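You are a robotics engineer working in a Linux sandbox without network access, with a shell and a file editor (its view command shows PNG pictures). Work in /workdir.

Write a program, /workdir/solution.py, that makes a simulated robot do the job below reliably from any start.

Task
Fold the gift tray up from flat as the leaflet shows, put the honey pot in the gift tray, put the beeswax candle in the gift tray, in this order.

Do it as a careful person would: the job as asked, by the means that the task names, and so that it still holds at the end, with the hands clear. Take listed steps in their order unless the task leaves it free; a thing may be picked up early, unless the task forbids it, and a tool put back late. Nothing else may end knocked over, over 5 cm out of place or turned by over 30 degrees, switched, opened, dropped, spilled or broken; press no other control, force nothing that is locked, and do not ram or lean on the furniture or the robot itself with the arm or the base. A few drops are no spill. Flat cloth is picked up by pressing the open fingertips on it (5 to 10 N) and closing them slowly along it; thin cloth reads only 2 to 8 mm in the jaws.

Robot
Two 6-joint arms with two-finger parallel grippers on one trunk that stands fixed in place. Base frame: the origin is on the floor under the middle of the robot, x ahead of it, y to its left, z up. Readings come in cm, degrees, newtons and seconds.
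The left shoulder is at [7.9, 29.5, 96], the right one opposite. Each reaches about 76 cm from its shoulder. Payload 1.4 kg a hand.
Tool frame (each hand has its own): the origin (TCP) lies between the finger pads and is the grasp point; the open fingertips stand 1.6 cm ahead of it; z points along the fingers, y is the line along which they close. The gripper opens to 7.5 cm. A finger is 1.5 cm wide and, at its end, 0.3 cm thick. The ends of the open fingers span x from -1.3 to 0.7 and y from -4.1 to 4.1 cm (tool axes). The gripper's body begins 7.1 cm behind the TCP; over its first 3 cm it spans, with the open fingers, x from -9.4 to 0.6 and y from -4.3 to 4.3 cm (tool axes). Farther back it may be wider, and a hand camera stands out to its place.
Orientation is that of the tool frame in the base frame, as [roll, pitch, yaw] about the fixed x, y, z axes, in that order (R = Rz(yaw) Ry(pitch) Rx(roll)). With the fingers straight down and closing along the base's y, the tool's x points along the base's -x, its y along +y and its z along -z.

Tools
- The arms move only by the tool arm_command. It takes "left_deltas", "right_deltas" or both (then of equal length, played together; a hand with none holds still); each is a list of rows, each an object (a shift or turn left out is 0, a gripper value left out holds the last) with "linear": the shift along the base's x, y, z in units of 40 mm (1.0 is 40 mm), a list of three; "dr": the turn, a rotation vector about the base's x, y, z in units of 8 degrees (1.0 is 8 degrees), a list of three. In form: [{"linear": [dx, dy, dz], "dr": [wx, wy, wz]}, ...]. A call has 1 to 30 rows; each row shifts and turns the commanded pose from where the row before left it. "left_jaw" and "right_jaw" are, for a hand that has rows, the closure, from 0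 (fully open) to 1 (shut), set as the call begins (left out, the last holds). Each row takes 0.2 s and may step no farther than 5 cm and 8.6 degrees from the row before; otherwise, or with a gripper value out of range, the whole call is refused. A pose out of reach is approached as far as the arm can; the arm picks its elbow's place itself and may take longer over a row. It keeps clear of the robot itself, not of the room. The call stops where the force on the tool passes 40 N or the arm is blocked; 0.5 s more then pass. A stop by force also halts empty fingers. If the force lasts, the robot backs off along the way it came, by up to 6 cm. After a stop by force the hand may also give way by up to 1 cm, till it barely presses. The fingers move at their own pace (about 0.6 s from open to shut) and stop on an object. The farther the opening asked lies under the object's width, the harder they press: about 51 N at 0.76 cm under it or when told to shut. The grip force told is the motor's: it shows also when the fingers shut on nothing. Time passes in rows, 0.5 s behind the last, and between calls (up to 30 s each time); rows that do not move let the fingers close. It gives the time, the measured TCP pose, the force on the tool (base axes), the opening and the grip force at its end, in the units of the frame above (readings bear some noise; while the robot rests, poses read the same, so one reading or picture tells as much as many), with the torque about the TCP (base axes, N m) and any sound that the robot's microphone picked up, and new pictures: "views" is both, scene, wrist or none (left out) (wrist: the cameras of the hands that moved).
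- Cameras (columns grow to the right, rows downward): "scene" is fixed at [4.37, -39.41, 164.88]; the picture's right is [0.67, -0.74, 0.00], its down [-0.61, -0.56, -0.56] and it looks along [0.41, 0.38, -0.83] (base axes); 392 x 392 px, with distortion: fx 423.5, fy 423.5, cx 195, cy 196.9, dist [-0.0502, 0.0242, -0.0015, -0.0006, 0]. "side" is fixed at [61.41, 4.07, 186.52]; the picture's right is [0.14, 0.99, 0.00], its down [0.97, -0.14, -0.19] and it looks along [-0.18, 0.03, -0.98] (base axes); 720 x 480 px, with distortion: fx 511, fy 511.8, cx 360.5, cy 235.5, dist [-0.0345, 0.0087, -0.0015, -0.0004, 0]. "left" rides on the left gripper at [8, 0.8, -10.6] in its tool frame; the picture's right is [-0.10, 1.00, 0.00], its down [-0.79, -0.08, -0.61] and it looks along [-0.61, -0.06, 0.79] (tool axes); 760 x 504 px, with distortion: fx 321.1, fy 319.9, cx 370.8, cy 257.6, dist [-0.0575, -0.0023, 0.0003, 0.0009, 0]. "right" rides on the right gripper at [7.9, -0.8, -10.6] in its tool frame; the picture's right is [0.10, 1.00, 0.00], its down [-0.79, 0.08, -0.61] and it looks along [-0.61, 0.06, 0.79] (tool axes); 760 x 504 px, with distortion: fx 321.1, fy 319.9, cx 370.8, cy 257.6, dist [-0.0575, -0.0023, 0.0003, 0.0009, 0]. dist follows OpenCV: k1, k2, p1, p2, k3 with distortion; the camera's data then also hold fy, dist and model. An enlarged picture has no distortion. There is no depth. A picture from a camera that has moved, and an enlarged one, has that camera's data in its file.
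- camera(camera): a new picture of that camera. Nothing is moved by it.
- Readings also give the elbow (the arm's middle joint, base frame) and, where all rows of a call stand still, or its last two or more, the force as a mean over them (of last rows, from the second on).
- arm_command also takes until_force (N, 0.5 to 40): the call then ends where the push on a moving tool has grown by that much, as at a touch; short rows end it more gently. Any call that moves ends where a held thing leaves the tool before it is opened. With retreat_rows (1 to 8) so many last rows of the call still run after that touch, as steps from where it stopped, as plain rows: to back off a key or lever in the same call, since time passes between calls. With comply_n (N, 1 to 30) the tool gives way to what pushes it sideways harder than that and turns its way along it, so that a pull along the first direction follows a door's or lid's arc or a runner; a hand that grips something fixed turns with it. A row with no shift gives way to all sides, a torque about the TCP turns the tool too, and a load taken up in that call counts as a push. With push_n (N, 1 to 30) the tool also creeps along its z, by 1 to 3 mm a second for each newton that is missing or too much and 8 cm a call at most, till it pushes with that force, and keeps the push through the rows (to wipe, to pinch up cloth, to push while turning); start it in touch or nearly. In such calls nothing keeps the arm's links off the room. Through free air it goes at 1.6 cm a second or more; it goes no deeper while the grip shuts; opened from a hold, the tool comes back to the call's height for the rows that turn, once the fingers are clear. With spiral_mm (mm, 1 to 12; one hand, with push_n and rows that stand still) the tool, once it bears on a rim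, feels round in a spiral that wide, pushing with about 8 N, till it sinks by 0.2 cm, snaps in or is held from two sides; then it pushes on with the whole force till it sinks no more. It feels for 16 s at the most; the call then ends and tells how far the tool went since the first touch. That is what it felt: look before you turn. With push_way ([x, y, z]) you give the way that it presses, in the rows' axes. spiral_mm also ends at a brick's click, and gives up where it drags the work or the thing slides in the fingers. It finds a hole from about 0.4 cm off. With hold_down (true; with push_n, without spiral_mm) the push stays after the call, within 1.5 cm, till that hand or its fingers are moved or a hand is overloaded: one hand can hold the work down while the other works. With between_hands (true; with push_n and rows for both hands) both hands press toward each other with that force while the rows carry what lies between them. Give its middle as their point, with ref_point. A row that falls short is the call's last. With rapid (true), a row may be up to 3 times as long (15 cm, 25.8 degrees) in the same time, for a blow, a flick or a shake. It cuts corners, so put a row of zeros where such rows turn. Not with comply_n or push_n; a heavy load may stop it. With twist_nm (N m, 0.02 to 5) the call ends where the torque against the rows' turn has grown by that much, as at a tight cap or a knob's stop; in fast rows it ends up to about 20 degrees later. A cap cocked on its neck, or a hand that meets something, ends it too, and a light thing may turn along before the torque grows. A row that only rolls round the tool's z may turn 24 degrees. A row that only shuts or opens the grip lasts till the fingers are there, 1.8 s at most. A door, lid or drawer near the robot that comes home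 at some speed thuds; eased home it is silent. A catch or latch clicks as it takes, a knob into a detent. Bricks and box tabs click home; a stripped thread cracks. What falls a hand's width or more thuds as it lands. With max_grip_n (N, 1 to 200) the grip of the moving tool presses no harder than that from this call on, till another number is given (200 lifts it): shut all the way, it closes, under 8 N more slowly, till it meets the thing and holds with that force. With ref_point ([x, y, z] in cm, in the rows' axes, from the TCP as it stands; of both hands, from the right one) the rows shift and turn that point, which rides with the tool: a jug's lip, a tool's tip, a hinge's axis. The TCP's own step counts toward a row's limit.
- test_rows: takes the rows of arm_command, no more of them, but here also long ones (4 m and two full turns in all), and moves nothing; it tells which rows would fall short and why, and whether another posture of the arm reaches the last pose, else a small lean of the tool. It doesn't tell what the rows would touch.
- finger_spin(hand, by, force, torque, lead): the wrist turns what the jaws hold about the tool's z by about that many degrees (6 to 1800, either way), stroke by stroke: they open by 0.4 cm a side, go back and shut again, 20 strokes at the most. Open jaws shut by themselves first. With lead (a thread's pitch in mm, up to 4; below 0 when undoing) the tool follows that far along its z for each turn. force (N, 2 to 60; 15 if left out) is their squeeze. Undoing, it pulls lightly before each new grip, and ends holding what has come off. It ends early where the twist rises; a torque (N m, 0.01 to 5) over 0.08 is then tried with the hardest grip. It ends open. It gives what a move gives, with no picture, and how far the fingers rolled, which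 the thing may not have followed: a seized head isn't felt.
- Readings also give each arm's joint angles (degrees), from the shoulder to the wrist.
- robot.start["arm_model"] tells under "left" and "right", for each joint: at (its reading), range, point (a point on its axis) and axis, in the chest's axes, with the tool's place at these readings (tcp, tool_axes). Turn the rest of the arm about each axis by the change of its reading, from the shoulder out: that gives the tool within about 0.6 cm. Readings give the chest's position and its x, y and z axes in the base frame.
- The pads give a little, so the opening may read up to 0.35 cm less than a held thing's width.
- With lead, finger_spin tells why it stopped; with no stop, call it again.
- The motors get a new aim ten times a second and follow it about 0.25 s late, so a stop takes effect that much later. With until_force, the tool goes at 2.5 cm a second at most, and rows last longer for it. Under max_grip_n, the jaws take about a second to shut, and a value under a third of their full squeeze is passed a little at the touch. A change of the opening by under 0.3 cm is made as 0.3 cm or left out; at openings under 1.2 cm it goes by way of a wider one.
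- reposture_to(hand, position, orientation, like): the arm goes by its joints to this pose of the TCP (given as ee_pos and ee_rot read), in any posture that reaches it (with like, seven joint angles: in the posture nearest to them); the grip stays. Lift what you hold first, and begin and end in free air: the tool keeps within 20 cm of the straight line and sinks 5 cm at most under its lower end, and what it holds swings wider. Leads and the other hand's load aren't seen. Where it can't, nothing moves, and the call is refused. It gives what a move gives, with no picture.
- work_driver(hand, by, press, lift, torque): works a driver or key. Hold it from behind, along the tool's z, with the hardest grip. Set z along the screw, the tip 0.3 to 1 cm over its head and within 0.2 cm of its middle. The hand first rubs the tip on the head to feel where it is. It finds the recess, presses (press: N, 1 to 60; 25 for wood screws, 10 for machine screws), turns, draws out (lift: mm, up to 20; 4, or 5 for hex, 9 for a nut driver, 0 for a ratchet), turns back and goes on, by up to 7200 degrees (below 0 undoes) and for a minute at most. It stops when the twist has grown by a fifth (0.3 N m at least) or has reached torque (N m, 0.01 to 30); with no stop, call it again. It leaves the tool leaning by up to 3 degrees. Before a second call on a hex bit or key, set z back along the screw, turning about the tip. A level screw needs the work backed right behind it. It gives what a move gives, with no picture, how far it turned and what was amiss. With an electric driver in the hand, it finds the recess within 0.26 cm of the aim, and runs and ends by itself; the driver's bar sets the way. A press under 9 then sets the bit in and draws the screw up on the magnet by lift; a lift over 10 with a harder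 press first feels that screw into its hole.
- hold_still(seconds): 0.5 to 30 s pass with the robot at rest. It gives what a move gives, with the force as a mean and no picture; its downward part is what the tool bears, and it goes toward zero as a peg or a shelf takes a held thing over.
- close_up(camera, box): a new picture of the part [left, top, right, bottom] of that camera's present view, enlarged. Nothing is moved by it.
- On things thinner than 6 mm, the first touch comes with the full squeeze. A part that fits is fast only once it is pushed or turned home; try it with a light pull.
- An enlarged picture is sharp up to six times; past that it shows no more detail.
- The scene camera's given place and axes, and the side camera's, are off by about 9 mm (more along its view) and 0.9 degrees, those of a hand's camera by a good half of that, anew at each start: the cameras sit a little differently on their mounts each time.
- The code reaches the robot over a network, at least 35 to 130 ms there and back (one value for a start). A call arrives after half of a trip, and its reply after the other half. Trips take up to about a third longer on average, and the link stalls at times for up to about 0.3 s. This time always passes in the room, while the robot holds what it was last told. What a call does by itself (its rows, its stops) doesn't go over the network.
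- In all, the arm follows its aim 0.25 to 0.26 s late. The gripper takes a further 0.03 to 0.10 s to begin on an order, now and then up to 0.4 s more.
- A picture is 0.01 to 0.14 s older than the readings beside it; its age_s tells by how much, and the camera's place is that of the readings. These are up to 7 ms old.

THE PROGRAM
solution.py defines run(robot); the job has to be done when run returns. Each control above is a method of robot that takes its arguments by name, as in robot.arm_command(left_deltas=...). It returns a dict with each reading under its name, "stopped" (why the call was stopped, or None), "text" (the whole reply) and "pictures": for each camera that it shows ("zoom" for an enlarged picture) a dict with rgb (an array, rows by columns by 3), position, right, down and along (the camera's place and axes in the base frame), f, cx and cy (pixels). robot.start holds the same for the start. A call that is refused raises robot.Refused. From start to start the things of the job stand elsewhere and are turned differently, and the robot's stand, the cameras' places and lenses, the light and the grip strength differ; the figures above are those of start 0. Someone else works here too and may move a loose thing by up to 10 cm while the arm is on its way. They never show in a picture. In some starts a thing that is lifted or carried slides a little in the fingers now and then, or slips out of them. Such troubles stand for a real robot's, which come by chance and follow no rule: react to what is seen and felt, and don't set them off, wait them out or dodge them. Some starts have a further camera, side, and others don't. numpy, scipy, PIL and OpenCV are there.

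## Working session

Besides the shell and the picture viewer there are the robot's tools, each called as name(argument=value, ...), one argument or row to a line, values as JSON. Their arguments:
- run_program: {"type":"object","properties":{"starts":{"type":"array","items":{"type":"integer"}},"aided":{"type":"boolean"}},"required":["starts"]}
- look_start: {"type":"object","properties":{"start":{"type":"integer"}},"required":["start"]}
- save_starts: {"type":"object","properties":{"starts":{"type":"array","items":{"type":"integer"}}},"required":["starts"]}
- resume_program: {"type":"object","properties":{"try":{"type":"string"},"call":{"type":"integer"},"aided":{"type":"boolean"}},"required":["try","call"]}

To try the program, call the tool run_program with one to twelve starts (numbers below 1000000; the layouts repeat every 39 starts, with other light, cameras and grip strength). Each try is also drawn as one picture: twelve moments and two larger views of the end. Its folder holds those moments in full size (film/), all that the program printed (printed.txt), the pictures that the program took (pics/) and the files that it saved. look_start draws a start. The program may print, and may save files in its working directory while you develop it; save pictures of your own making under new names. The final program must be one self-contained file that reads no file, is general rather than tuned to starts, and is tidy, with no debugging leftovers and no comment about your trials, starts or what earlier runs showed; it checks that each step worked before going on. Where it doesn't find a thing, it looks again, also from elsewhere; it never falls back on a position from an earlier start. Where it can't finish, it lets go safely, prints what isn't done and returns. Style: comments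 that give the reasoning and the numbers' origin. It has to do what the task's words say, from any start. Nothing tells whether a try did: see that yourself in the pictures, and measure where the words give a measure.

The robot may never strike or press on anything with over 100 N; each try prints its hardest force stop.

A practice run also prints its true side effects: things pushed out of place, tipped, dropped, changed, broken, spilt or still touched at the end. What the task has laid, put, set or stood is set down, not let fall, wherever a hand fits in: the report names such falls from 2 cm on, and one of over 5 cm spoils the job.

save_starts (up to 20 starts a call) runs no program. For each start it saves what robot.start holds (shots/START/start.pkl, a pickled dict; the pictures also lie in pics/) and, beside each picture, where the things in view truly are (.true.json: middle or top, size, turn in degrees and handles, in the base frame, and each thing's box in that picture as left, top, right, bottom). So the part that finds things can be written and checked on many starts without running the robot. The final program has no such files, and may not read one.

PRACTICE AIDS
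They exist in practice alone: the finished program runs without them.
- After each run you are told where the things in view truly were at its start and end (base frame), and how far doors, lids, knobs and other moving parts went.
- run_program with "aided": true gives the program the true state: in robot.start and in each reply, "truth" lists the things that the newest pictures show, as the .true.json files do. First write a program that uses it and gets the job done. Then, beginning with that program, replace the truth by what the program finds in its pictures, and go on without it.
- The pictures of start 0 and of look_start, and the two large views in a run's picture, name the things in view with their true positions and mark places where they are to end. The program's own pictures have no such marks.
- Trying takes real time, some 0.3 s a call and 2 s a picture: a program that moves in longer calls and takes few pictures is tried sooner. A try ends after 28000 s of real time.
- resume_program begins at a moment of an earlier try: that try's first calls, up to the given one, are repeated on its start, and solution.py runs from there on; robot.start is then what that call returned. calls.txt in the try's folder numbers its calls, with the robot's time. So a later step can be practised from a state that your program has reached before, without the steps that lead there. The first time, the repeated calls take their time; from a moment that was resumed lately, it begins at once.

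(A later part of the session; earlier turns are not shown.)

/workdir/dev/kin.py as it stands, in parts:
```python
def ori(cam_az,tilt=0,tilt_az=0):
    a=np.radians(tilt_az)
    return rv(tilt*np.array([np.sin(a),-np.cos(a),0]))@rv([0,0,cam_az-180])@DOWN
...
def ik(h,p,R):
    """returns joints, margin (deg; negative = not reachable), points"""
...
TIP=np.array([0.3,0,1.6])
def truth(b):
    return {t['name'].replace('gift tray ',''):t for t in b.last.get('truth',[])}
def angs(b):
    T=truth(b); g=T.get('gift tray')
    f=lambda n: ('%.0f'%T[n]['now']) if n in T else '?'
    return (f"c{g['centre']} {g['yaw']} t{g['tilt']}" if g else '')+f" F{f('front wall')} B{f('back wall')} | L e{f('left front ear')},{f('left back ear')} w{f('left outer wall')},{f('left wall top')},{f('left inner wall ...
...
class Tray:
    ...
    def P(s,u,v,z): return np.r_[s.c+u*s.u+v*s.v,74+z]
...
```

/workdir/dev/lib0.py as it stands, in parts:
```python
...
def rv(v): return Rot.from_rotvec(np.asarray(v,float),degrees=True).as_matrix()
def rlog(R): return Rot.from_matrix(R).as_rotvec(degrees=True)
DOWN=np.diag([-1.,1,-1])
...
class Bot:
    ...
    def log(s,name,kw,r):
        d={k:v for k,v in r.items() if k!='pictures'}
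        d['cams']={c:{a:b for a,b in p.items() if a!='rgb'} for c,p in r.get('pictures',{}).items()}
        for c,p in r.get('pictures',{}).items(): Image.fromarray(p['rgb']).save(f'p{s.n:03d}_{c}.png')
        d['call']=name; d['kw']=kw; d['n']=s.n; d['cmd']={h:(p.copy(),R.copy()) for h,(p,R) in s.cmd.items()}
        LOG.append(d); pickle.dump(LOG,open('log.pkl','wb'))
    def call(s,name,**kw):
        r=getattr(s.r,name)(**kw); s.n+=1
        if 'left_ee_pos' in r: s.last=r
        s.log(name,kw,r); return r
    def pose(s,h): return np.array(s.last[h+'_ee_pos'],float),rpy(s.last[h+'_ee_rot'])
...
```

```bash
cd /workdir; d=$(ls -d runs/* | tail -1); echo $d; head -11 $d/printed.txt | cut -c1-120; cat > mont.py <<'E'
import sys,glob
from PIL import Image, ImageDraw
# usage: mont.py run cols scale names...
d=sys.argv[1]
if d=='last': d=sorted(glob.glob('runs/*'),key=lambda s:int(s.split('/')[1].split('_')[0]))[-1]
elif not d.startswith('runs'): d=glob.glob(f'runs/{int(d):03d}_*')[0]
cols=int(sys.argv[2]); sc=float(sys.argv[3]); fs=[]
for n in sys.argv[4:]: fs+=sorted(glob.glob(f'{d}/{n}*.png'))
ims=[Image.open(f).convert('RGB') for f in fs]
W=int(max(i.width for i in ims)*sc);H=int(max(i.height for i in ims)*sc)
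m=Image.new('RGB',(W*min(cols,len(ims)),H*((len(ims)+cols-1)//cols)))
for k,(i,f) in enumerate(zip(ims,fs)):
    s=min(W/i.width,H/i.height); i=i.resize((int(i.width*s),int(i.height*s)),Image.LANCZOS); ImageDraw.Draw(i).text((3,3),f.split('/')[-1],fill=(255,0,0)); m.paste(i,((k%cols)*W,(k//cols)*H))
m.save('v.png'); print(m.size)
E
ls $d; python3 mont.py last 2 0.9 p007_left p011_left p027_side p027_scene
```

```text
runs/005_start37
2  r cmd [-4. -0.  8.] at [-4.88 -0.39  8.17] F [-7.2, -3.4, -0.6] c[46.7, 0.9, 74.1] -97.0 t0 F-0 B-0 | L e-0,0 w0,-0,-
3  r cmd [-4.  -0.   1.5] at [-4.08  0.64  2.8 ] F [1.0, 0.9, 2.5] c[46.7, 0.9, 74.1] -97.0 t0 F-0 B-0 | L e-0,0 w0,-0,-
4  r cmd [-4.  -0.  -1.5] at [-3.76  0.96  0.77] F [-1.7, -1.5, 6.8] c[46.8, 1.0, 74.1] -97.0 t0 F0 B0 | L e-0,-0 w0,-0,
5  l cmd [  5.  -12.5   8. ] at [  5.03 -12.64   8.65] F [0.4, -0.1, 1.8] c[46.8, 1.0, 74.1] -97.0 t0 F0 B0 | L e0,-0 w-
6  l cmd [  5.  -12.5   1.5] at [  4.76 -12.31   2.19] F [0.9, -0.3, 3.0] c[46.8, 1.0, 74.1] -97.0 t0 F0 B0 | L e0,-0 w-
7  l cmd [  5.  -12.5  -0.3] at [  4.62 -12.18   0.49] F [0.5, 0.1, 2.3] c[46.8, 1.1, 74.1] -97.0 t0 F0 B0 | L e0,-0 w0,
8  l cmd [  5.  -11.5  -0.3] at [  4.82 -12.03   0.35] F [-5.6, 4.2, 5.9] c[46.8, 1.1, 74.1] -97.0 t0 F0 B0 | L e0,-0 w0
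9  l cmd [  5.  -10.8  -0.3] at [  4.85 -11.91   0.36] F [-8.6, 2.9, 7.4] c[46.8, 1.1, 74.1] -97.0 t0 F0 B0 | L e0,-0 w0
10  l cmd [  5.  -10.2  -0.3] at [  4.89 -11.93   0.34] F [-10.0, 3.5, 8.8] c[46.8, 1.1, 74.1] -97.0 t0 F0 B0 | L e0,-0 
12 5 l cmd [  5.   -10.18   0.4 ] at [  5.18 -11.07   0.52] F [-4.8, 2.8, 1.6] c[46.9, 1.1, 74.1] -97.0 t0 F0 B0 | L e0,
13 10 l cmd [  5.   -10.13   0.79] at [  5.18 -11.04   0.55] F [-4.4, 3.4, 0.6] c[46.9, 1.1, 74.1] -97.0 t0 F0 B0 | L e0
calls.txt
film
film.png
log.pkl
p000_left.png
p000_right.png
p000_scene.png
p000_side.png
p001_side.png
p007_left.png
p007_scene.png
p011_left.png
p025_left.png
p026_side.png
p027_left.png
p027_scene.png
pics
printed.txt
solution.py
(1368, 906)
```

View /workdir/v.png

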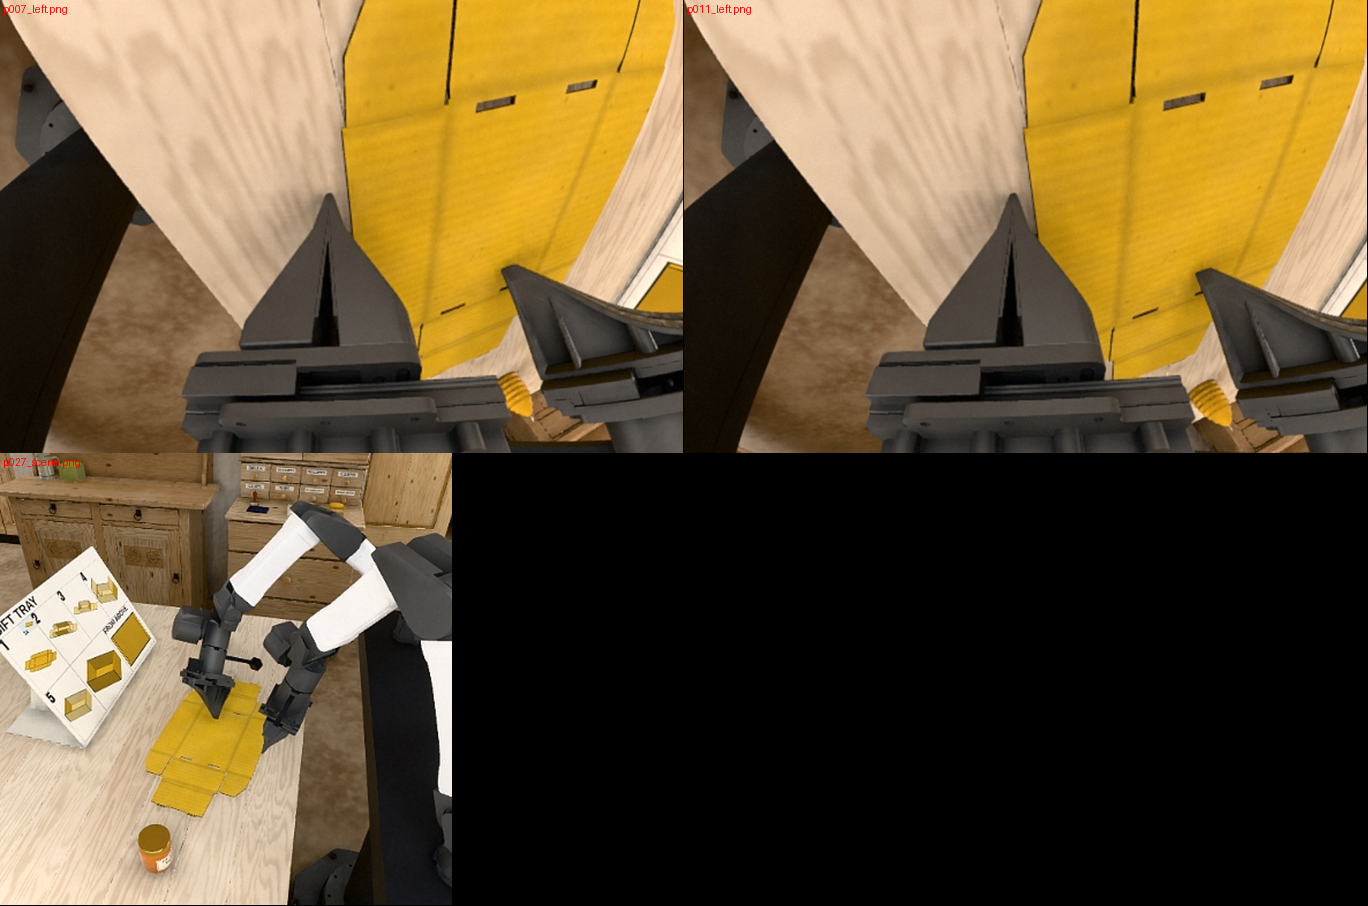

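```bash
cd /workdir; cat > t.py <<'E'
exec(open('dev/lib0.py').read()); exec(open('dev/kin.py').read())
np.set_printoptions(precision=2,suppress=True,linewidth=200)
def jac(h,q):
    s=1 if h=='left' else -1
    def fk(q):
        psi=-s*q[0]; A=rv([0,0,psi]); phi=q[1]+q[2]+q[3]-180
        p=np.array([2,0,96.])+rv([0,q[1],0])@[0,0,26.4]+rv([0,q[1]+q[2]-90,0])@[24.5,0,6]+rv([0,phi,0])@[0,0,-7.4]
        R=A@rv([0,phi,0])@rv([s*(q[4]-90),0,0])@rv([0,0,s*q[5]])@DOWN
        return np.array([6,30*s,0])+A@p+R@[4.4,0,16.63],R
    p,R=fk(q); J=np.zeros((6,6))
    for i in range(6):
        d=q.copy(); d[i]+=0.01; p2,R2=fk(d); J[:3,i]=(p2-p)/100/np.radians(0.01); J[3:,i]=rlog(R2@R.T)/0.01
    return J
for run,ns,h in (('004_start37',range(3,19),'left'),('005_start37',[5,6,7,8,9,10]+list(range(12,25))+[27,28,29],'left'),('005_start37',[2,3,4,5,10,29],'right')):
  L=pickle.load(open(f'runs/{run}/log.pkl','rb'))
  for n in ns:
    d=L[n]; qc=ik(h,*d['cmd'][h])[0]; q=np.array(d[h+'_joint angles'])[[0,1,3,4,5,6]]
    tau=jac(h,q).T@np.r_[d[h+'_force'],d[h+'_wrist_torque']]
    print(n,q,'e',qc-q,'tau',-tau)
E
python3 t.py
```

```text
3 [19.2 44.9 48.3 84.9 89.6 20. ] e [-0.13  1.67 -2.27  2.5   0.4  -0.93] tau [ 0.3  -1.2  -2.52 -2.26 -0.16  0.14]
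4 [19.1 45.  47.8 86.4 89.6 19.6] e [-0.03  1.57 -1.77  1.    0.4  -0.53] tau [-0.2  -1.57 -2.64 -2.12  0.02  0.1 ]
5 [19.1 45.  47.8 86.4 89.6 19.6] e [-0.03  1.57 -1.77  1.    0.4  -0.53] tau [-0.23 -1.26 -2.62 -2.34  0.01  0.11]
6 [19.1 45.  47.8 86.4 89.6 19.6] e [-0.03  1.57 -1.77  1.    0.4  -0.53] tau [ 0.29 -1.3  -2.58 -2.25 -0.16  0.12]
7 [19.1 45.3 46.6 86.7 89.6 19.5] e [-0.19  1.6  -1.39  1.19  0.4  -0.59] tau [-0.22 -1.34 -2.75 -2.48  0.04  0.1 ]
8 [19.  45.5 46.1 86.7 89.6 19.4] e [-0.25  1.74 -1.73  1.69  0.4  -0.65] tau [-0.4  -1.64 -2.95 -2.47  0.06  0.12]
9 [19.  45.7 45.8 86.7 89.6 19.2] e [-0.41  1.9  -2.3   2.2   0.4  -0.61] tau [-0.7  -1.42 -2.55 -2.13  0.19  0.06]
10 [18.8 45.7 45.7 86.6 89.6 19.2] e [-0.37  2.27 -3.1   2.83  0.4  -0.77] tau [-0.28 -0.24 -0.34 -0.21  0.17 -0.07]
11 [18.7 45.7 45.7 86.6 89.6 19.2] e [-0.42  2.66 -4.04  3.37  0.4  -0.92] tau [-0.51 -0.19 -0.35 -0.28  0.21 -0.07]
12 [18.7 45.7 45.7 86.6 89.6 19.1] e [-0.58  3.07 -5.    3.94  0.4  -0.98] tau [-0.68 -0.5  -0.88 -0.7   0.27 -0.03]
13 [18.7 45.7 45.7 86.6 89.6 19.1] e [-0.42  2.66 -4.04  3.37  0.4  -0.82] tau [-0.14 -0.13 -0.76 -0.85  0.05  0.01]
14 [18.7 45.8 45.9 86.6 89.6 19.2] e [-0.27  2.17 -3.3   2.83  0.4  -0.77] tau [-0.13  0.94  1.37  1.07  0.13 -0.12]
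15 [18.8 45.8 46.2 86.6 89.6 19.2] e [-0.21  1.8  -2.7   2.3   0.4  -0.61] tau [-0.23  0.96  1.45  1.13  0.18 -0.17]
16 [18.9 45.8 46.8 86.6 89.6 19.2] e [-0.15  1.44 -2.43  1.79  0.4  -0.45] tau [ 0.04  0.66  1.17  0.97  0.09 -0.1 ]
17 [19.  45.8 47.8 86.5 89.6 19.2] e [-0.09  1.1  -2.59  1.39  0.4  -0.29] tau [-0.02  1.08  1.91  1.59  0.13 -0.14]
18 [19.  45.9 48.6 86.1 89.6 19.2] e [ 0.07  0.67 -2.57  1.3   0.4  -0.13] tau [ 0.24  1.24  2.2   1.79  0.02 -0.08]
5 [ 49.7  21.1 115.   29.3 102.8 -46.5] e [ 0.44  0.73  1.26 -2.26  0.73 -2.13] tau [ 0.05  0.55  0.46  0.03 -0.05  0.05]
6 [ 49.8  30.6 119.2  15.2 102.8 -48. ] e [ 0.34  0.83  1.12 -1.83  0.73 -0.63] tau [ 0.16  1.08  0.86  0.19 -0.17  0.04]
7 [ 49.9  33.4 120.   11.  102.8 -48. ] e [ 0.24  1.15  0.79 -1.21  0.73 -0.63] tau [ 0.17  0.76  0.48  0.05 -0.15  0.02]
8 [ 49.5  33.8 119.6  11.3 102.8 -48.5] e [-0.47  1.76 -0.77 -0.83  0.44 -1.24] tau [-0.    0.72 -1.64 -1.29 -0.3  -0.25]
9 [ 49.4  34.3 118.5  12.8 102.7 -49.1] e [-1.12  1.99 -1.07 -1.81  0.34 -1.38] tau [-1.09  1.03 -1.77 -1.51  0.1  -0.34]
10 [ 49.   34.7 117.4  14.4 102.  -49.6] e [-1.35  2.23 -1.21 -2.96  0.88 -1.5 ] tau [-1.27  1.24 -2.08 -1.83  0.08 -0.34]
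12 [ 47.8  34.8 116.8  14.1 102.  -50.2] e [-0.16  0.98 -0.79 -1.34  0.87 -0.91] tau [-0.21 -0.58 -1.97 -1.25  0.15 -0.25]
13 [ 47.8  34.7 116.8  14.2 102.  -50.3] e [-0.22  0.5  -0.99 -0.66  0.86 -0.87] tau [ 0.03 -0.87 -2.15 -1.23  0.12 -0.24]
14 [ 47.8  34.7 116.5  14.5 102.  -50.4] e [-0.3  -0.04 -0.98 -0.15  0.83 -0.85] tau [ 0.2  -1.28 -1.94 -0.93  0.17 -0.24]
15 [ 47.7  34.7 116.   14.5 102.  -50.7] e [-0.33 -0.5  -0.85  0.66  0.8  -0.67] tau [-0.23 -0.93 -1.49 -0.71  0.26 -0.18]
16 [ 47.3  34.6 114.9  16.  102.  -51.1] e [-0.26 -1.13 -0.72  0.78  0.71 -0.61] tau [-0.19 -1.42 -1.46 -0.53  0.38 -0.18]
17 [ 46.8  34.5 113.9  17.5 102.  -51.5] e [-0.22 -1.46 -0.96  0.85  0.59 -0.66] tau [-0.   -1.23 -0.89 -0.17  0.31 -0.12]
18 [ 46.3  34.5 112.6  18.9 102.  -52. ] e [-0.26 -1.58 -1.14  0.93  0.44 -0.69] tau [-0.07 -1.28 -0.83 -0.1   0.3  -0.11]
19 [ 45.6  34.5 110.7  20.2 102.  -52.7] e [-0.18 -1.38 -0.91  0.98  0.27 -0.6 ] tau [-0.22 -1.08 -0.82 -0.17  0.32 -0.18]
20 [ 45.   34.5 108.8  21.5 102.  -53.3] e [-0.24 -0.9  -0.81  0.86  0.09 -0.65] tau [-0.31 -0.81 -1.11 -0.49  0.25 -0.18]
21 [ 44.3  34.5 107.   22.4 101.9 -53.9] e [-0.23 -0.14 -0.9   0.95 -0.   -0.73] tau [ 0.11 -0.82 -1.67 -0.92  0.06 -0.26]
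22 [ 43.6  34.5 105.2  23.1 101.9 -54.6] e [-0.21  0.86 -1.02  1.03 -0.19 -0.7 ] tau [ 0.41 -0.5  -1.69 -1.03 -0.14 -0.24]
23 [ 43.   35.3 103.3  24.  101.9 -55.2] e [-0.28  1.25 -1.01  0.69 -0.38 -0.75] tau [ 0.23 -0.43 -1.99 -1.32 -0.16 -0.26]
24 [ 42.4  36.6 101.5  24.3 101.9 -55.8] e [-0.3   1.3  -1.01  0.73 -0.56 -0.76] tau [ 0.03 -0.39 -2.11 -1.43 -0.1  -0.32]
27 [ 49.2  26.6 115.9  24.  102.5 -50. ] e [ 0.38 -1.5   1.05 -1.05  0.88  0.81] tau [-0.29  0.04  1.58  1.1   0.25  0.22]
28 [ 49.2  26.5 116.1  23.9 102.6 -49.7] e [ 0.38 -1.4   0.85 -0.95  0.78  0.51] tau [-0.31  0.11  1.57  1.09  0.18  0.22]
29 [ 49.3  26.2 116.4  23.8 102.7 -49.7] e [ 0.28 -1.1   0.55 -0.85  0.68  0.51] tau [-0.04 -0.02  0.86  0.63  0.12  0.14]
2 [ 24.6  40.9  85.2  33.   63.  -14.6] e [ 0.26  1.33 -1.46 -0.78 -1.08 -0.03] tau [-0.44 -1.35 -2.83 -1.93  0.04 -0.17]
3 [ 24.6  47.7  86.9  22.8  62.7 -14.6] e [ 0.26  1.42  0.82 -1.45 -0.78 -0.03] tau [-0.1   1.31  1.05  0.34  0.11 -0.04]
4 [ 24.6  50.5  87.3  18.7  62.3 -14.5] e [ 0.26  2.53  0.96 -1.8  -0.38 -0.13] tau [ 0.19  2.62  0.87 -0.25  0.27 -0.13]
5 [ 24.6  50.5  87.3  18.5  62.1 -14.5] e [ 0.26  2.53  0.96 -1.6  -0.18 -0.13] tau [-0.17  3.02  1.26 -0.08  0.45 -0.16]
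10 [ 24.6  50.6  87.4  18.4  61.8 -14.5] e [ 0.26  2.43  0.86 -1.5   0.12 -0.13] tau [ 0.13  2.67  0.86 -0.28  0.35 -0.15]
29 [ 24.3  50.7  87.4  17.9  60.9 -14.5] e [ 0.56  2.33  0.86 -1.    1.02 -0.13] tau [ 0.48  3.19  1.46  0.03  0.33 -0.13]
```

```bash
cd /workdir; cat > dev/imp.py <<'E'
KP=np.radians([80,80,80,10,10,10.])
DB=np.array([0.25,1.35,1.0,0.9,0.8,0.7])
def fk(h,q):
    s=1 if h=='left' else -1
    A=rv([0,0,-s*q[0]]); phi=q[1]+q[2]+q[3]-180
    p=np.array([2,0,96.])+rv([0,q[1],0])@[0,0,26.4]+rv([0,q[1]+q[2]-90,0])@[24.5,0,6]+rv([0,phi,0])@[0,0,-7.4]
    R=A@rv([0,phi,0])@rv([s*(q[4]-90),0,0])@rv([0,0,s*q[5]])@DOWN
    return np.array([6,30*s,0])+A@p+R@[4.4,0,16.63],R
def jac(h,q,tip):
    p,R=fk(h,q); p=p+R@tip; J=np.zeros((3,6))
    for i in range(6):
        d=np.array(q,float); d[i]+=0.01; p2,R2=fk(h,d); J[:,i]=(p2+R2@tip-p)/100/np.radians(0.01)
    return J
class Imp:
    def __init__(s,b,h):
        s.b=b; s.h=h; s.tip=TIP.copy(); s.sync()
    def sync(s):
        p,R=s.b.pose(s.h); s.q=ik(s.h,p,R)[0]; s.F=np.zeros(3); s.sg=np.zeros(6)
    def des(s):
        p,R=fk(s.h,s.q); return p+R@s.tip,R
    def at(s):
        p,R=s.b.pose(s.h); return p+R@s.tip
    def qm(s): return ik(s.h,*s.b.pose(s.h))[0]
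    def qc(s): return ik(s.h,*s.b.cmd[s.h])[0]
    def plan(s,ways,step=1.5,rstep=5.0):
        p,R=s.des(); F=s.F; out=[]
        for w in ways:
            q=np.array(w[0],float); Q=R if len(w)<2 or w[1] is None else w[1]; G=np.zeros(3) if len(w)<3 else np.array(w[2],float)
            a=rlog(Q@R.T); n=max(1,int(np.ceil(max(np.linalg.norm(q-p)/step,np.linalg.norm(a)/rstep,np.linalg.norm(G-F)/4))))
            for k in range(1,n+1):
                t=k/n; Rk=rv(a*t)@R; qd,m=ik(s.h,p+(q-p)*t-Rk@s.tip,Rk)
                if m<3: raise RuntimeError(f'margin {s.h} {p+(q-p)*t} {m} {qd}')
                d=qd-s.q; s.sg=np.where(abs(d)>0.01,np.sign(d),s.sg); s.q=qd
                qc=qd+DB*s.sg+jac(s.h,qd,s.tip).T@(F+(G-F)*t)/KP
                out.append(fk(s.h,qc))
            p,R,F=q,Q,G
        s.F=F
        return s.b.rows(s.h,out,4.9,8.4)
    def go(s,p,R=None,F=(0,0,0),**kw): return s.path([(p,R,F)],**kw)
    def path(s,ways,step=1.5,rstep=5.0,jaw=None,wait=0,**kw):
        rows=s.plan(ways,step,rstep)+[{}]*wait; h=s.h
        if jaw is not None: kw[h+'_jaw']=jaw
        for i in range(0,len(rows),30):
            k=dict(kw)
            if i+30<len(rows): k.pop('views',None)
            r=s.b.call('arm_command',**{h+'_deltas':rows[i:i+30]},**k)
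            if r['stopped']: print('STOP',r['stopped']); break
        return r
    def rep(s,T,tag=''):
        b=s.b; x=b.last['stopped'] or ''
        x+=' '.join(f'{k}={v}' for k,v in b.last.items() if 'reach' in k or 'sound' in k or 'heard' in k)
        print(b.n,tag,s.h[0],T.L(s.des()[0]),'at',T.L(s.at()),'e',np.round(s.qc()-s.qm(),1),angs(b),x,file=OUT,flush=True)
OUT=open('out.txt','w')
np.set_printoptions(precision=2,suppress=True,linewidth=200)
E
cat > dev/e3.py <<'E'
def run(robot):
    b=Bot(robot); T=Tray(b); A=Imp(b,'left'); B=Imp(b,'right')
    Rr=ori(225,35,80)
    B.go(T.P(-4,0,3),Rr,jaw=1,step=3); B.rep(T)
    B.go(T.P(-4,0,0.3),Rr,step=0.7); B.rep(T)
    B.go(T.P(-4,0,0.3),Rr,[0,0,-12],step=0.7); B.rep(T)
    Rl=ori(T.a,20,T.a-90); V=np.r_[T.v,0]; Z=np.array([0,0,1.])
    A.go(T.P(5,-12,3),Rl,jaw=1,step=3); A.rep(T)
    A.go(T.P(5,-12,1),Rl,step=0.7); A.rep(T)
    A.go(T.P(5,-12,-0.3),Rl,step=0.4); A.rep(T)
    z0=T.L(A.at())[2]
    A.go(T.P(5,-12,z0-0.02),Rl,step=0.4); A.rep(T)
    for v,f in ((-11.4,0.5),(-11,1),(-11,2.5),(-11,4)):
        A.go(T.P(5,v,z0),Rl,f*V-0.5*Z,step=0.3); A.rep(T)
    b.call('camera',camera='left')
    r=-T.L(A.at())[1]-5.65
    for th in (2,4,7,10,15,20,30,45,60,75,90,100,110):
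        t=np.radians(th); f=4 if th<12 else 2 if th<25 else 0
        if th>25: r=max(4,r-0.4)
        A.go(T.P(5,-5.65-r*np.cos(t),z0+r*np.sin(t)),Rl,f*(V*np.cos(t)-Z*np.sin(t)),step=0.4); A.rep(T,th)
    b.call('camera',camera='left')
    A.go(T.P(5,-12,5),Rl,step=1,views='wrist'); A.rep(T)
    b.call('hold_still',seconds=5); A.rep(T)
E
cat dev/lib0.py dev/kin.py dev/imp.py dev/e3.py > solution.py; cat > last.sh <<'E'
#!/bin/bash
ls -d /workdir/runs/* | sort -t/ -k4 -n | tail -${1:-1}
E
chmod +x last.sh
```

```text
(no output)
```

run_program(
  starts=[37],
  aided=true,
)

```text
start 37: the program ran to its end; ended at 41 s after 28 calls; force stops 0; side effects: gift tray is still touched; picture: runs/006_start37/film.png
truly, at the start (base frame, cm): gift tray middle [46.7, 0.9, 74.1], turned -97.0 degrees; honey pot middle [49.7, 31.0, 77.2], turned -93.0 degrees; gift tray inside top [47.1, 0.8, 74.3], turned -97.0 degrees; beeswax candle middle [53.0, -33.7, 76.7], turned -105.0 degrees; gift tray left front ear middle [39.9, 12.7, 74.1], turned to -0.0 degrees (shut 90.0, open 0.0); gift tray front wall middle [38.5, 1.9, 74.1], turned to -0.0 degrees (shut 90.0, open 0.0); gift tray left outer wall middle [48.1, 12.3, 74.1], turned to 0.0 degrees (shut 90.0, open 0.0); gift tray left wall top middle [48.5, 15.2, 74.1], turned to -0.0 degrees (shut 90.0, open 0.0); gift tray left inner wall middle [48.8, 18.1, 74.1], turned to -0.0 degrees (shut 90.0, open 0.0); gift tray right front ear middle [37.3, -9.0, 74.1], turned to -0.0 degrees (shut 90.0, open 0.0); gift tray left back ear middle [56.1, 10.8, 74.1], turned to 0.0 degrees (shut 90.0, open 0.0); gift tray right outer wall middle [45.3, -10.6, 74.1], turned to 0.0 degrees (shut 90.0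, open 0.0); gift tray back wall middle [55.0, -0.1, 74.1], turned to -0.0 degrees (shut 90.0, open 0.0); gift tray right wall top middle [45.0, -13.5, 74.1], turned to -0.0 degrees (shut 90.0, open 0.0); gift tray right inner wall middle [44.6, -16.4, 74.1], turned to -0.0 degrees (shut 90.0, open 0.0); gift tray right back ear middle [53.5, -11.0, 74.1], turned to -0.0 degrees (shut 90.0, open 0.0)
truly, at the end (base frame, cm): gift tray middle [46.9, 1.0, 74.1], turned -97.0 degrees; honey pot middle [49.7, 31.0, 77.2], turned -93.0 degrees; gift tray inside top [47.3, 0.9, 74.3], turned -97.0 degrees; beeswax candle middle [53.0, -33.7, 76.7], turned -105.0 degrees; gift tray right outer wall middle [45.4, -10.4, 74.2], turned to 0.1 degrees (shut 90.0, open 0.0); gift tray right wall top middle [45.0, -13.4, 74.2], turned to -0.0 degrees (shut 90.0, open 0.0); gift tray left front ear middle [40.2, 12.9, 74.2], turned to -0.0 degrees (shut 90.0, open 0.0); gift tray front wall middle [38.6, 2.0, 74.2], turned to 1.0 degrees (shut 90.0, open 0.0); gift tray right back ear middle [53.5, -11.0, 74.2], turned to 0.0 degrees (shut 90.0, open 0.0); gift tray right front ear middle [37.3, -8.8, 74.2], turned to 0.0 degrees (shut 90.0, open 0.0); gift tray back wall middle [55.1, -0.1, 74.2], turned to 0.1 degrees (shut 90.0, open 0.0); gift tray right inner wall middle [44.6, -16.3, 74.2], turned to -0.0 degrees (shut 90.0, open 0.0); gift tray left outer wall middle [48.4, 12.4, 74.2], turned to 0.1 degrees (shut 90.0, open 0.0); gift tray left wall top middle [48.7, 15.3, 74.2], turned to -0.0 degrees (shut 90.0, open 0.0); gift tray left inner wall middle [49.1, 18.2, 74.2], turned to -0.0 degrees (shut 90.0, open 0.0); gift tray left back ear middle [56.4, 10.8,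 74.2], turned to 0.0 degrees (shut 90.0, open 0.0)
truly, parts that move: gift tray left front ear turns from 90 (shut) to 0 (open) degrees: -0 at the start, -0 to -0 on the way, -0 at the end; gift tray front wall turns from 90 (shut) to 0 (open) degrees: -0 at the start, -0 to 1.4 on the way, 1 at the end; gift tray left outer wall turns from 90 (shut) to 0 (open) degrees: 0 at the start, 0 to 0.1 on the way, 0.1 at the end; gift tray left wall top turns from 90 (shut) to 0 (open) degrees: -0 at the start, -0 to -0 on the way, -0 at the end; gift tray left inner wall turns from 90 (shut) to 0 (open) degrees: -0 at the start, -0 to -0 on the way, -0 at the end; gift tray right front ear turns from 90 (shut) to 0 (open) degrees: -0 at the start, -0 to -0 on the way, 0 at the end; gift tray left back ear turns from 90 (shut) to 0 (open) degrees: 0 at the start, 0 to 0 on the way, 0 at the end; gift tray right outer wall turns from 90 (shut) to 0 (open) degrees: 0 at the start, 0 to 0.1 on the way, 0.1 at the end
```

```bash
cd /workdir; d=$(./last.sh); cut -c1-150 $d/out.txt
```

```text
1  r [-4.  0.  3.] at [-4.17 -0.05  2.73] e [ 0.3  1.1 -1.1 -1.  -1.2 -0.7] c[46.7, 0.9, 74.1] -97.0 t0 F-0 B-0 | L e-0,0 w0,-0,-0 | R e-0,-0 w0,-0,-0
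2  r [-4.   0.   0.3] at [-3.96 -0.1   0.82] e [ 0.2  2.2  0.7 -1.4 -0.6 -0.6] c[46.8, 1.0, 74.1] -97.0 t0 F0 B0 | L e0,0 w0,-0,-0 | R e0,0 w0,-0,-0 
3  r [-4.   0.   0.3] at [-4.11 -0.2   0.4 ] e [ 0.3  5.6  2.9  2.   4.1 -1.6] c[46.8, 1.0, 74.1] -97.0 t0 F0 B0 | L e0,0 w-0,-0,-0 | R e0,0 w0,-0,-0 
4  l [  5. -12.   3.] at [  5.34 -12.34   2.51] e [ 0.3  0.7  0.8 -1.1  0.8 -1.3] c[46.8, 1.0, 74.1] -97.0 t0 F0 B0 | L e0,0 w-0,-0,-0 | R e0,0 w0,-0,
5  l [  5. -12.   1.] at [  5.27 -12.2    0.65] e [ 0.4  0.9  0.9 -1.   0.9 -0.3] c[46.8, 1.0, 74.1] -97.0 t0 F0 B0 | L e0,0 w-0,-0,-0 | R e0,0 w0,-0,
6  l [  5.  -12.   -0.3] at [  5.26 -12.07   0.33] e [-0.   2.3  1.  -2.3 -0.2 -0.3] c[46.8, 1.0, 74.1] -97.0 t0 F0 B0 | L e0,0 w-0,-0,-0 | R e0,0 w0,
7  l [  5.   -12.     0.31] at [  5.29 -11.97   0.54] e [ 0.1 -1.2 -1.   0.3 -0.3 -0.3] c[46.8, 1.0, 74.1] -97.0 t0 F0 B0 | L e0,0 w-0,-0,-0 | R e0,0 
8  l [  5.   -11.4    0.33] at [  5.18 -11.93   0.34] e [-0.6  1.7 -1.3 -0.7 -0.5 -0.7] c[46.8, 1.0, 74.1] -97.0 t0 F0 B0 | L e0,0 w-0,-0,-0 | R e0,0 
9  l [  5.   -11.     0.33] at [  5.22 -11.89   0.36] e [-0.9  1.8 -1.4 -2.  -0.2 -1.2] c[46.8, 1.0, 74.1] -97.0 t0 F0 B0 | L e0,0 w-0,-0,-0 | R e0,0 
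10  l [  5.   -11.     0.33] at [  5.23 -11.85   0.39] e [-1.1  1.5 -1.4 -4.1  0.6 -1.6] c[46.8, 1.0, 74.1] -97.0 t0 F0 B0 | L e0,0 w-0,-0,-0 | R e0,0
11  l [  5.   -11.     0.33] at [  5.09 -11.05   0.41] e [-0.7  1.1 -1.6 -3.9  1.3 -1.4] c[46.8, 1.0, 74.1] -97.0 t0 F0 B0 | L e0,0 w0,-0,-0 | R e0,0 
13 2 l [  5.   -11.05   0.52] at [  5.06 -11.05   0.56] e [-0.2 -1.9  0.5 -3.9  3.  -0.1] c[46.8, 1.0, 74.1] -97.0 t0 F0 B0 | L e0,0 w0,-0,-0 | R e0,0
14 4 l [  5.   -11.04   0.71] at [  5.12 -10.95   0.61] e [-0.6 -2.1 -1.6 -3.4  2.9 -1.4] c[46.8, 1.0, 74.1] -97.0 t0 F0 B0 | L e0,0 w0,-0,-0 | R e0,0
15 7 l [  5.   -11.01   0.99] at [  5.05 -10.89   0.87] e [-0.7 -2.  -1.6 -3.1  2.7 -1.4] c[46.9, 1.0, 74.1] -97.0 t0 F1 B0 | L e0,0 w0,-0,-0 | R e0,0
16 10 l [  5.   -10.97   1.27] at [ 4.42 -9.05  2.06] e [-0.3 -1.5 -1.1  0.2 -0.4 -0.5] c[46.9, 1.0, 74.1] -97.0 t0 F1 B0 | L e0,0 w0,-0,-0 | R e0,0 w
17 15 l [  5.   -10.87   1.73] at [ 4.67 -9.62  2.06] e [-0.1 -1.6 -1.   1.4 -0.9 -0. ] c[46.9, 1.0, 74.1] -97.0 t0 F1 B0 | L e0,0 w0,-0,-0 | R e0,0 w
18 20 l [  5.   -10.72   2.18] at [ 4.78 -9.79  2.33] e [-0.3 -1.6 -1.2  1.2 -0.9 -0.2] c[46.9, 1.0, 74.1] -97.0 t0 F1 B0 | L e0,0 w0,-0,-0 | R e0,0 w
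19 30 l [ 5.   -9.98  2.83] at [  5.01 -10.     2.61] e [-0.3 -1.7 -1.2  1.4 -0.8 -0.5] c[46.9, 1.0, 74.1] -97.0 t0 F1 B0 | L e0,0 w0,-0,-0 | R e0,0 w
20 45 l [ 5.   -8.9   3.58] at [ 4.97 -9.09  3.29] e [-0.3  1.2 -1.5  1.4 -0.5 -0.4] c[46.9, 1.0, 74.1] -97.0 t0 F1 B0 | L e0,0 w0,-0,-0 | R e0,0 w0,-
21 60 l [ 5.   -7.75  3.97] at [ 4.92 -7.93  3.76] e [-0.4  1.3 -1.3  1.2 -0.5 -0.5] c[46.9, 1.0, 74.1] -97.0 t0 F1 B0 | L e0,0 w0,-0,-0 | R e0,0 w0,-
22 75 l [ 5.   -6.69  4.19] at [ 5.05 -6.83  3.94] e [-0.2  1.3 -1.5  1.3 -0.4 -0.4] c[46.9, 1.0, 74.1] -97.0 t0 F1 B0 | L e0,0 w0,-0,-0 | R e0,0 w0,-
23 90 l [ 5.   -5.65  4.33] at [ 5.05 -5.88  4.06] e [-0.3  1.4 -1.7  1.4 -0.5 -0.5] c[46.9, 1.0, 74.1] -97.0 t0 F1 B0 | L e0,0 w0,-0,-0 | R e0,0 w0,-
24 100 l [ 5.   -4.96  4.27] at [ 5.   -5.17  4.11] e [-0.3  1.5 -1.5  1.1 -0.5 -0.5] c[46.9, 1.0, 74.1] -97.0 t0 F1 B0 | L e0,0 w0,-0,-0 | R e0,0 w0,
25 110 l [ 5.   -4.28  4.09] at [ 4.97 -4.52  3.91] e [-0.4  1.4 -1.5  1.1 -0.6 -0.5] c[46.9, 1.0, 74.1] -97.0 t0 F1 B0 | L e0,0 w0,-0,-0 | R e0,0 w0,
27  l [  5. -12.   5.] at [  5.26 -12.24   4.72] e [ 0.4 -1.6  0.7 -1.   1.   0.9] c[46.9, 1.0, 74.1] -97.0 t0 F1 B0 | L e0,0 w0,-0,-0 | R e0,0 w0,-0,
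28  l [  5. -12.   5.] at [  5.19 -12.19   4.82] e [ 0.3 -1.3  0.4 -0.5  0.8  0.6] c[46.9, 1.0, 74.1] -97.0 t0 F1 B0 | L e-0,0 w0,-0,-0 | R e0,0 w0,-0
```

```bash
cd /workdir; cat > dev/e4.py <<'E'
def run(robot):
    b=Bot(robot); T=Tray(b); A=Imp(b,'left'); B=Imp(b,'right')
    b.call('camera',camera='side')
    var={46.7:(15,7),46.4:(35,7),45.4:(55,7),50.6:(35,3)}[round(T.c[0],1)]
    tilt,f0=var; print(var,file=OUT)
    near='front wall' if truth(b)['gift tray']['yaw']<0 else 'back wall'
    Rr=ori(225,35,70)
    B.go(T.P(-6,2,3),Rr,jaw=1,step=3)
    B.go(T.P(-6,2,0.3),Rr,step=0.7)
    B.go(T.P(-6,2,0.3),Rr,[0,0,-15],step=0.7); B.rep(T)
    Rl=ori(T.a,tilt,T.a-90); V=np.r_[T.v,0]; Z=np.array([0,0,1.])
    sy=-np.sign(Rl[:,1]@V); A.tip=np.array([0.3,sy*3.9,1.6])
    A.go(T.P(5,-11.8,3),Rl,jaw=0,step=3); A.rep(T)
    A.go(T.P(5,-11.8,1),Rl,step=0.7); A.rep(T)
    A.go(T.P(5,-11.8,-0.3),Rl,step=0.4); A.rep(T)
    z0=T.L(A.at())[2]
    for v,f in ((-11,2),(-11,4),(-11,f0)):
        A.go(T.P(5,v,z0),Rl,f*V-0.0*Z,step=0.3); A.rep(T)
    b.call('close_up',camera='left',box=[130,100,600,400])
    r=-T.L(A.at())[1]-5.65
    for th in (2,4,7,10,15,20,30):
        t=np.radians(th); f=f0 if th<12 else 2 if th<25 else 0
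        A.go(T.P(5,-5.65-r*np.cos(t),z0+r*np.sin(t)),Rl,f*(V*np.cos(t)-Z*np.sin(t)),step=0.4); A.rep(T,th)
    b.call('camera',camera='left')
    if truth(b)[near]['now']<8: return
    for top in (30,60,90,120):
        ways=[(T.P(5,-5.65-4*np.cos(t)-0.3*np.sin(t),z0+4*np.sin(t)-0.3*np.cos(t)),ori(T.a,min(tilt,15),T.a-90)) for t in np.radians(np.arange(top-30,top+1,10)) if t>0.2]
        A.path(ways,step=0.7); A.rep(T,top)
        A.path(ways[::-1],step=0.7); A.rep(T,'back')
    b.call('hold_still',seconds=3); A.rep(T)
    b.call('camera',camera='left')
E
cat dev/lib0.py dev/kin.py dev/imp.py dev/e4.py > solution.py
```

```text
(no output)
```

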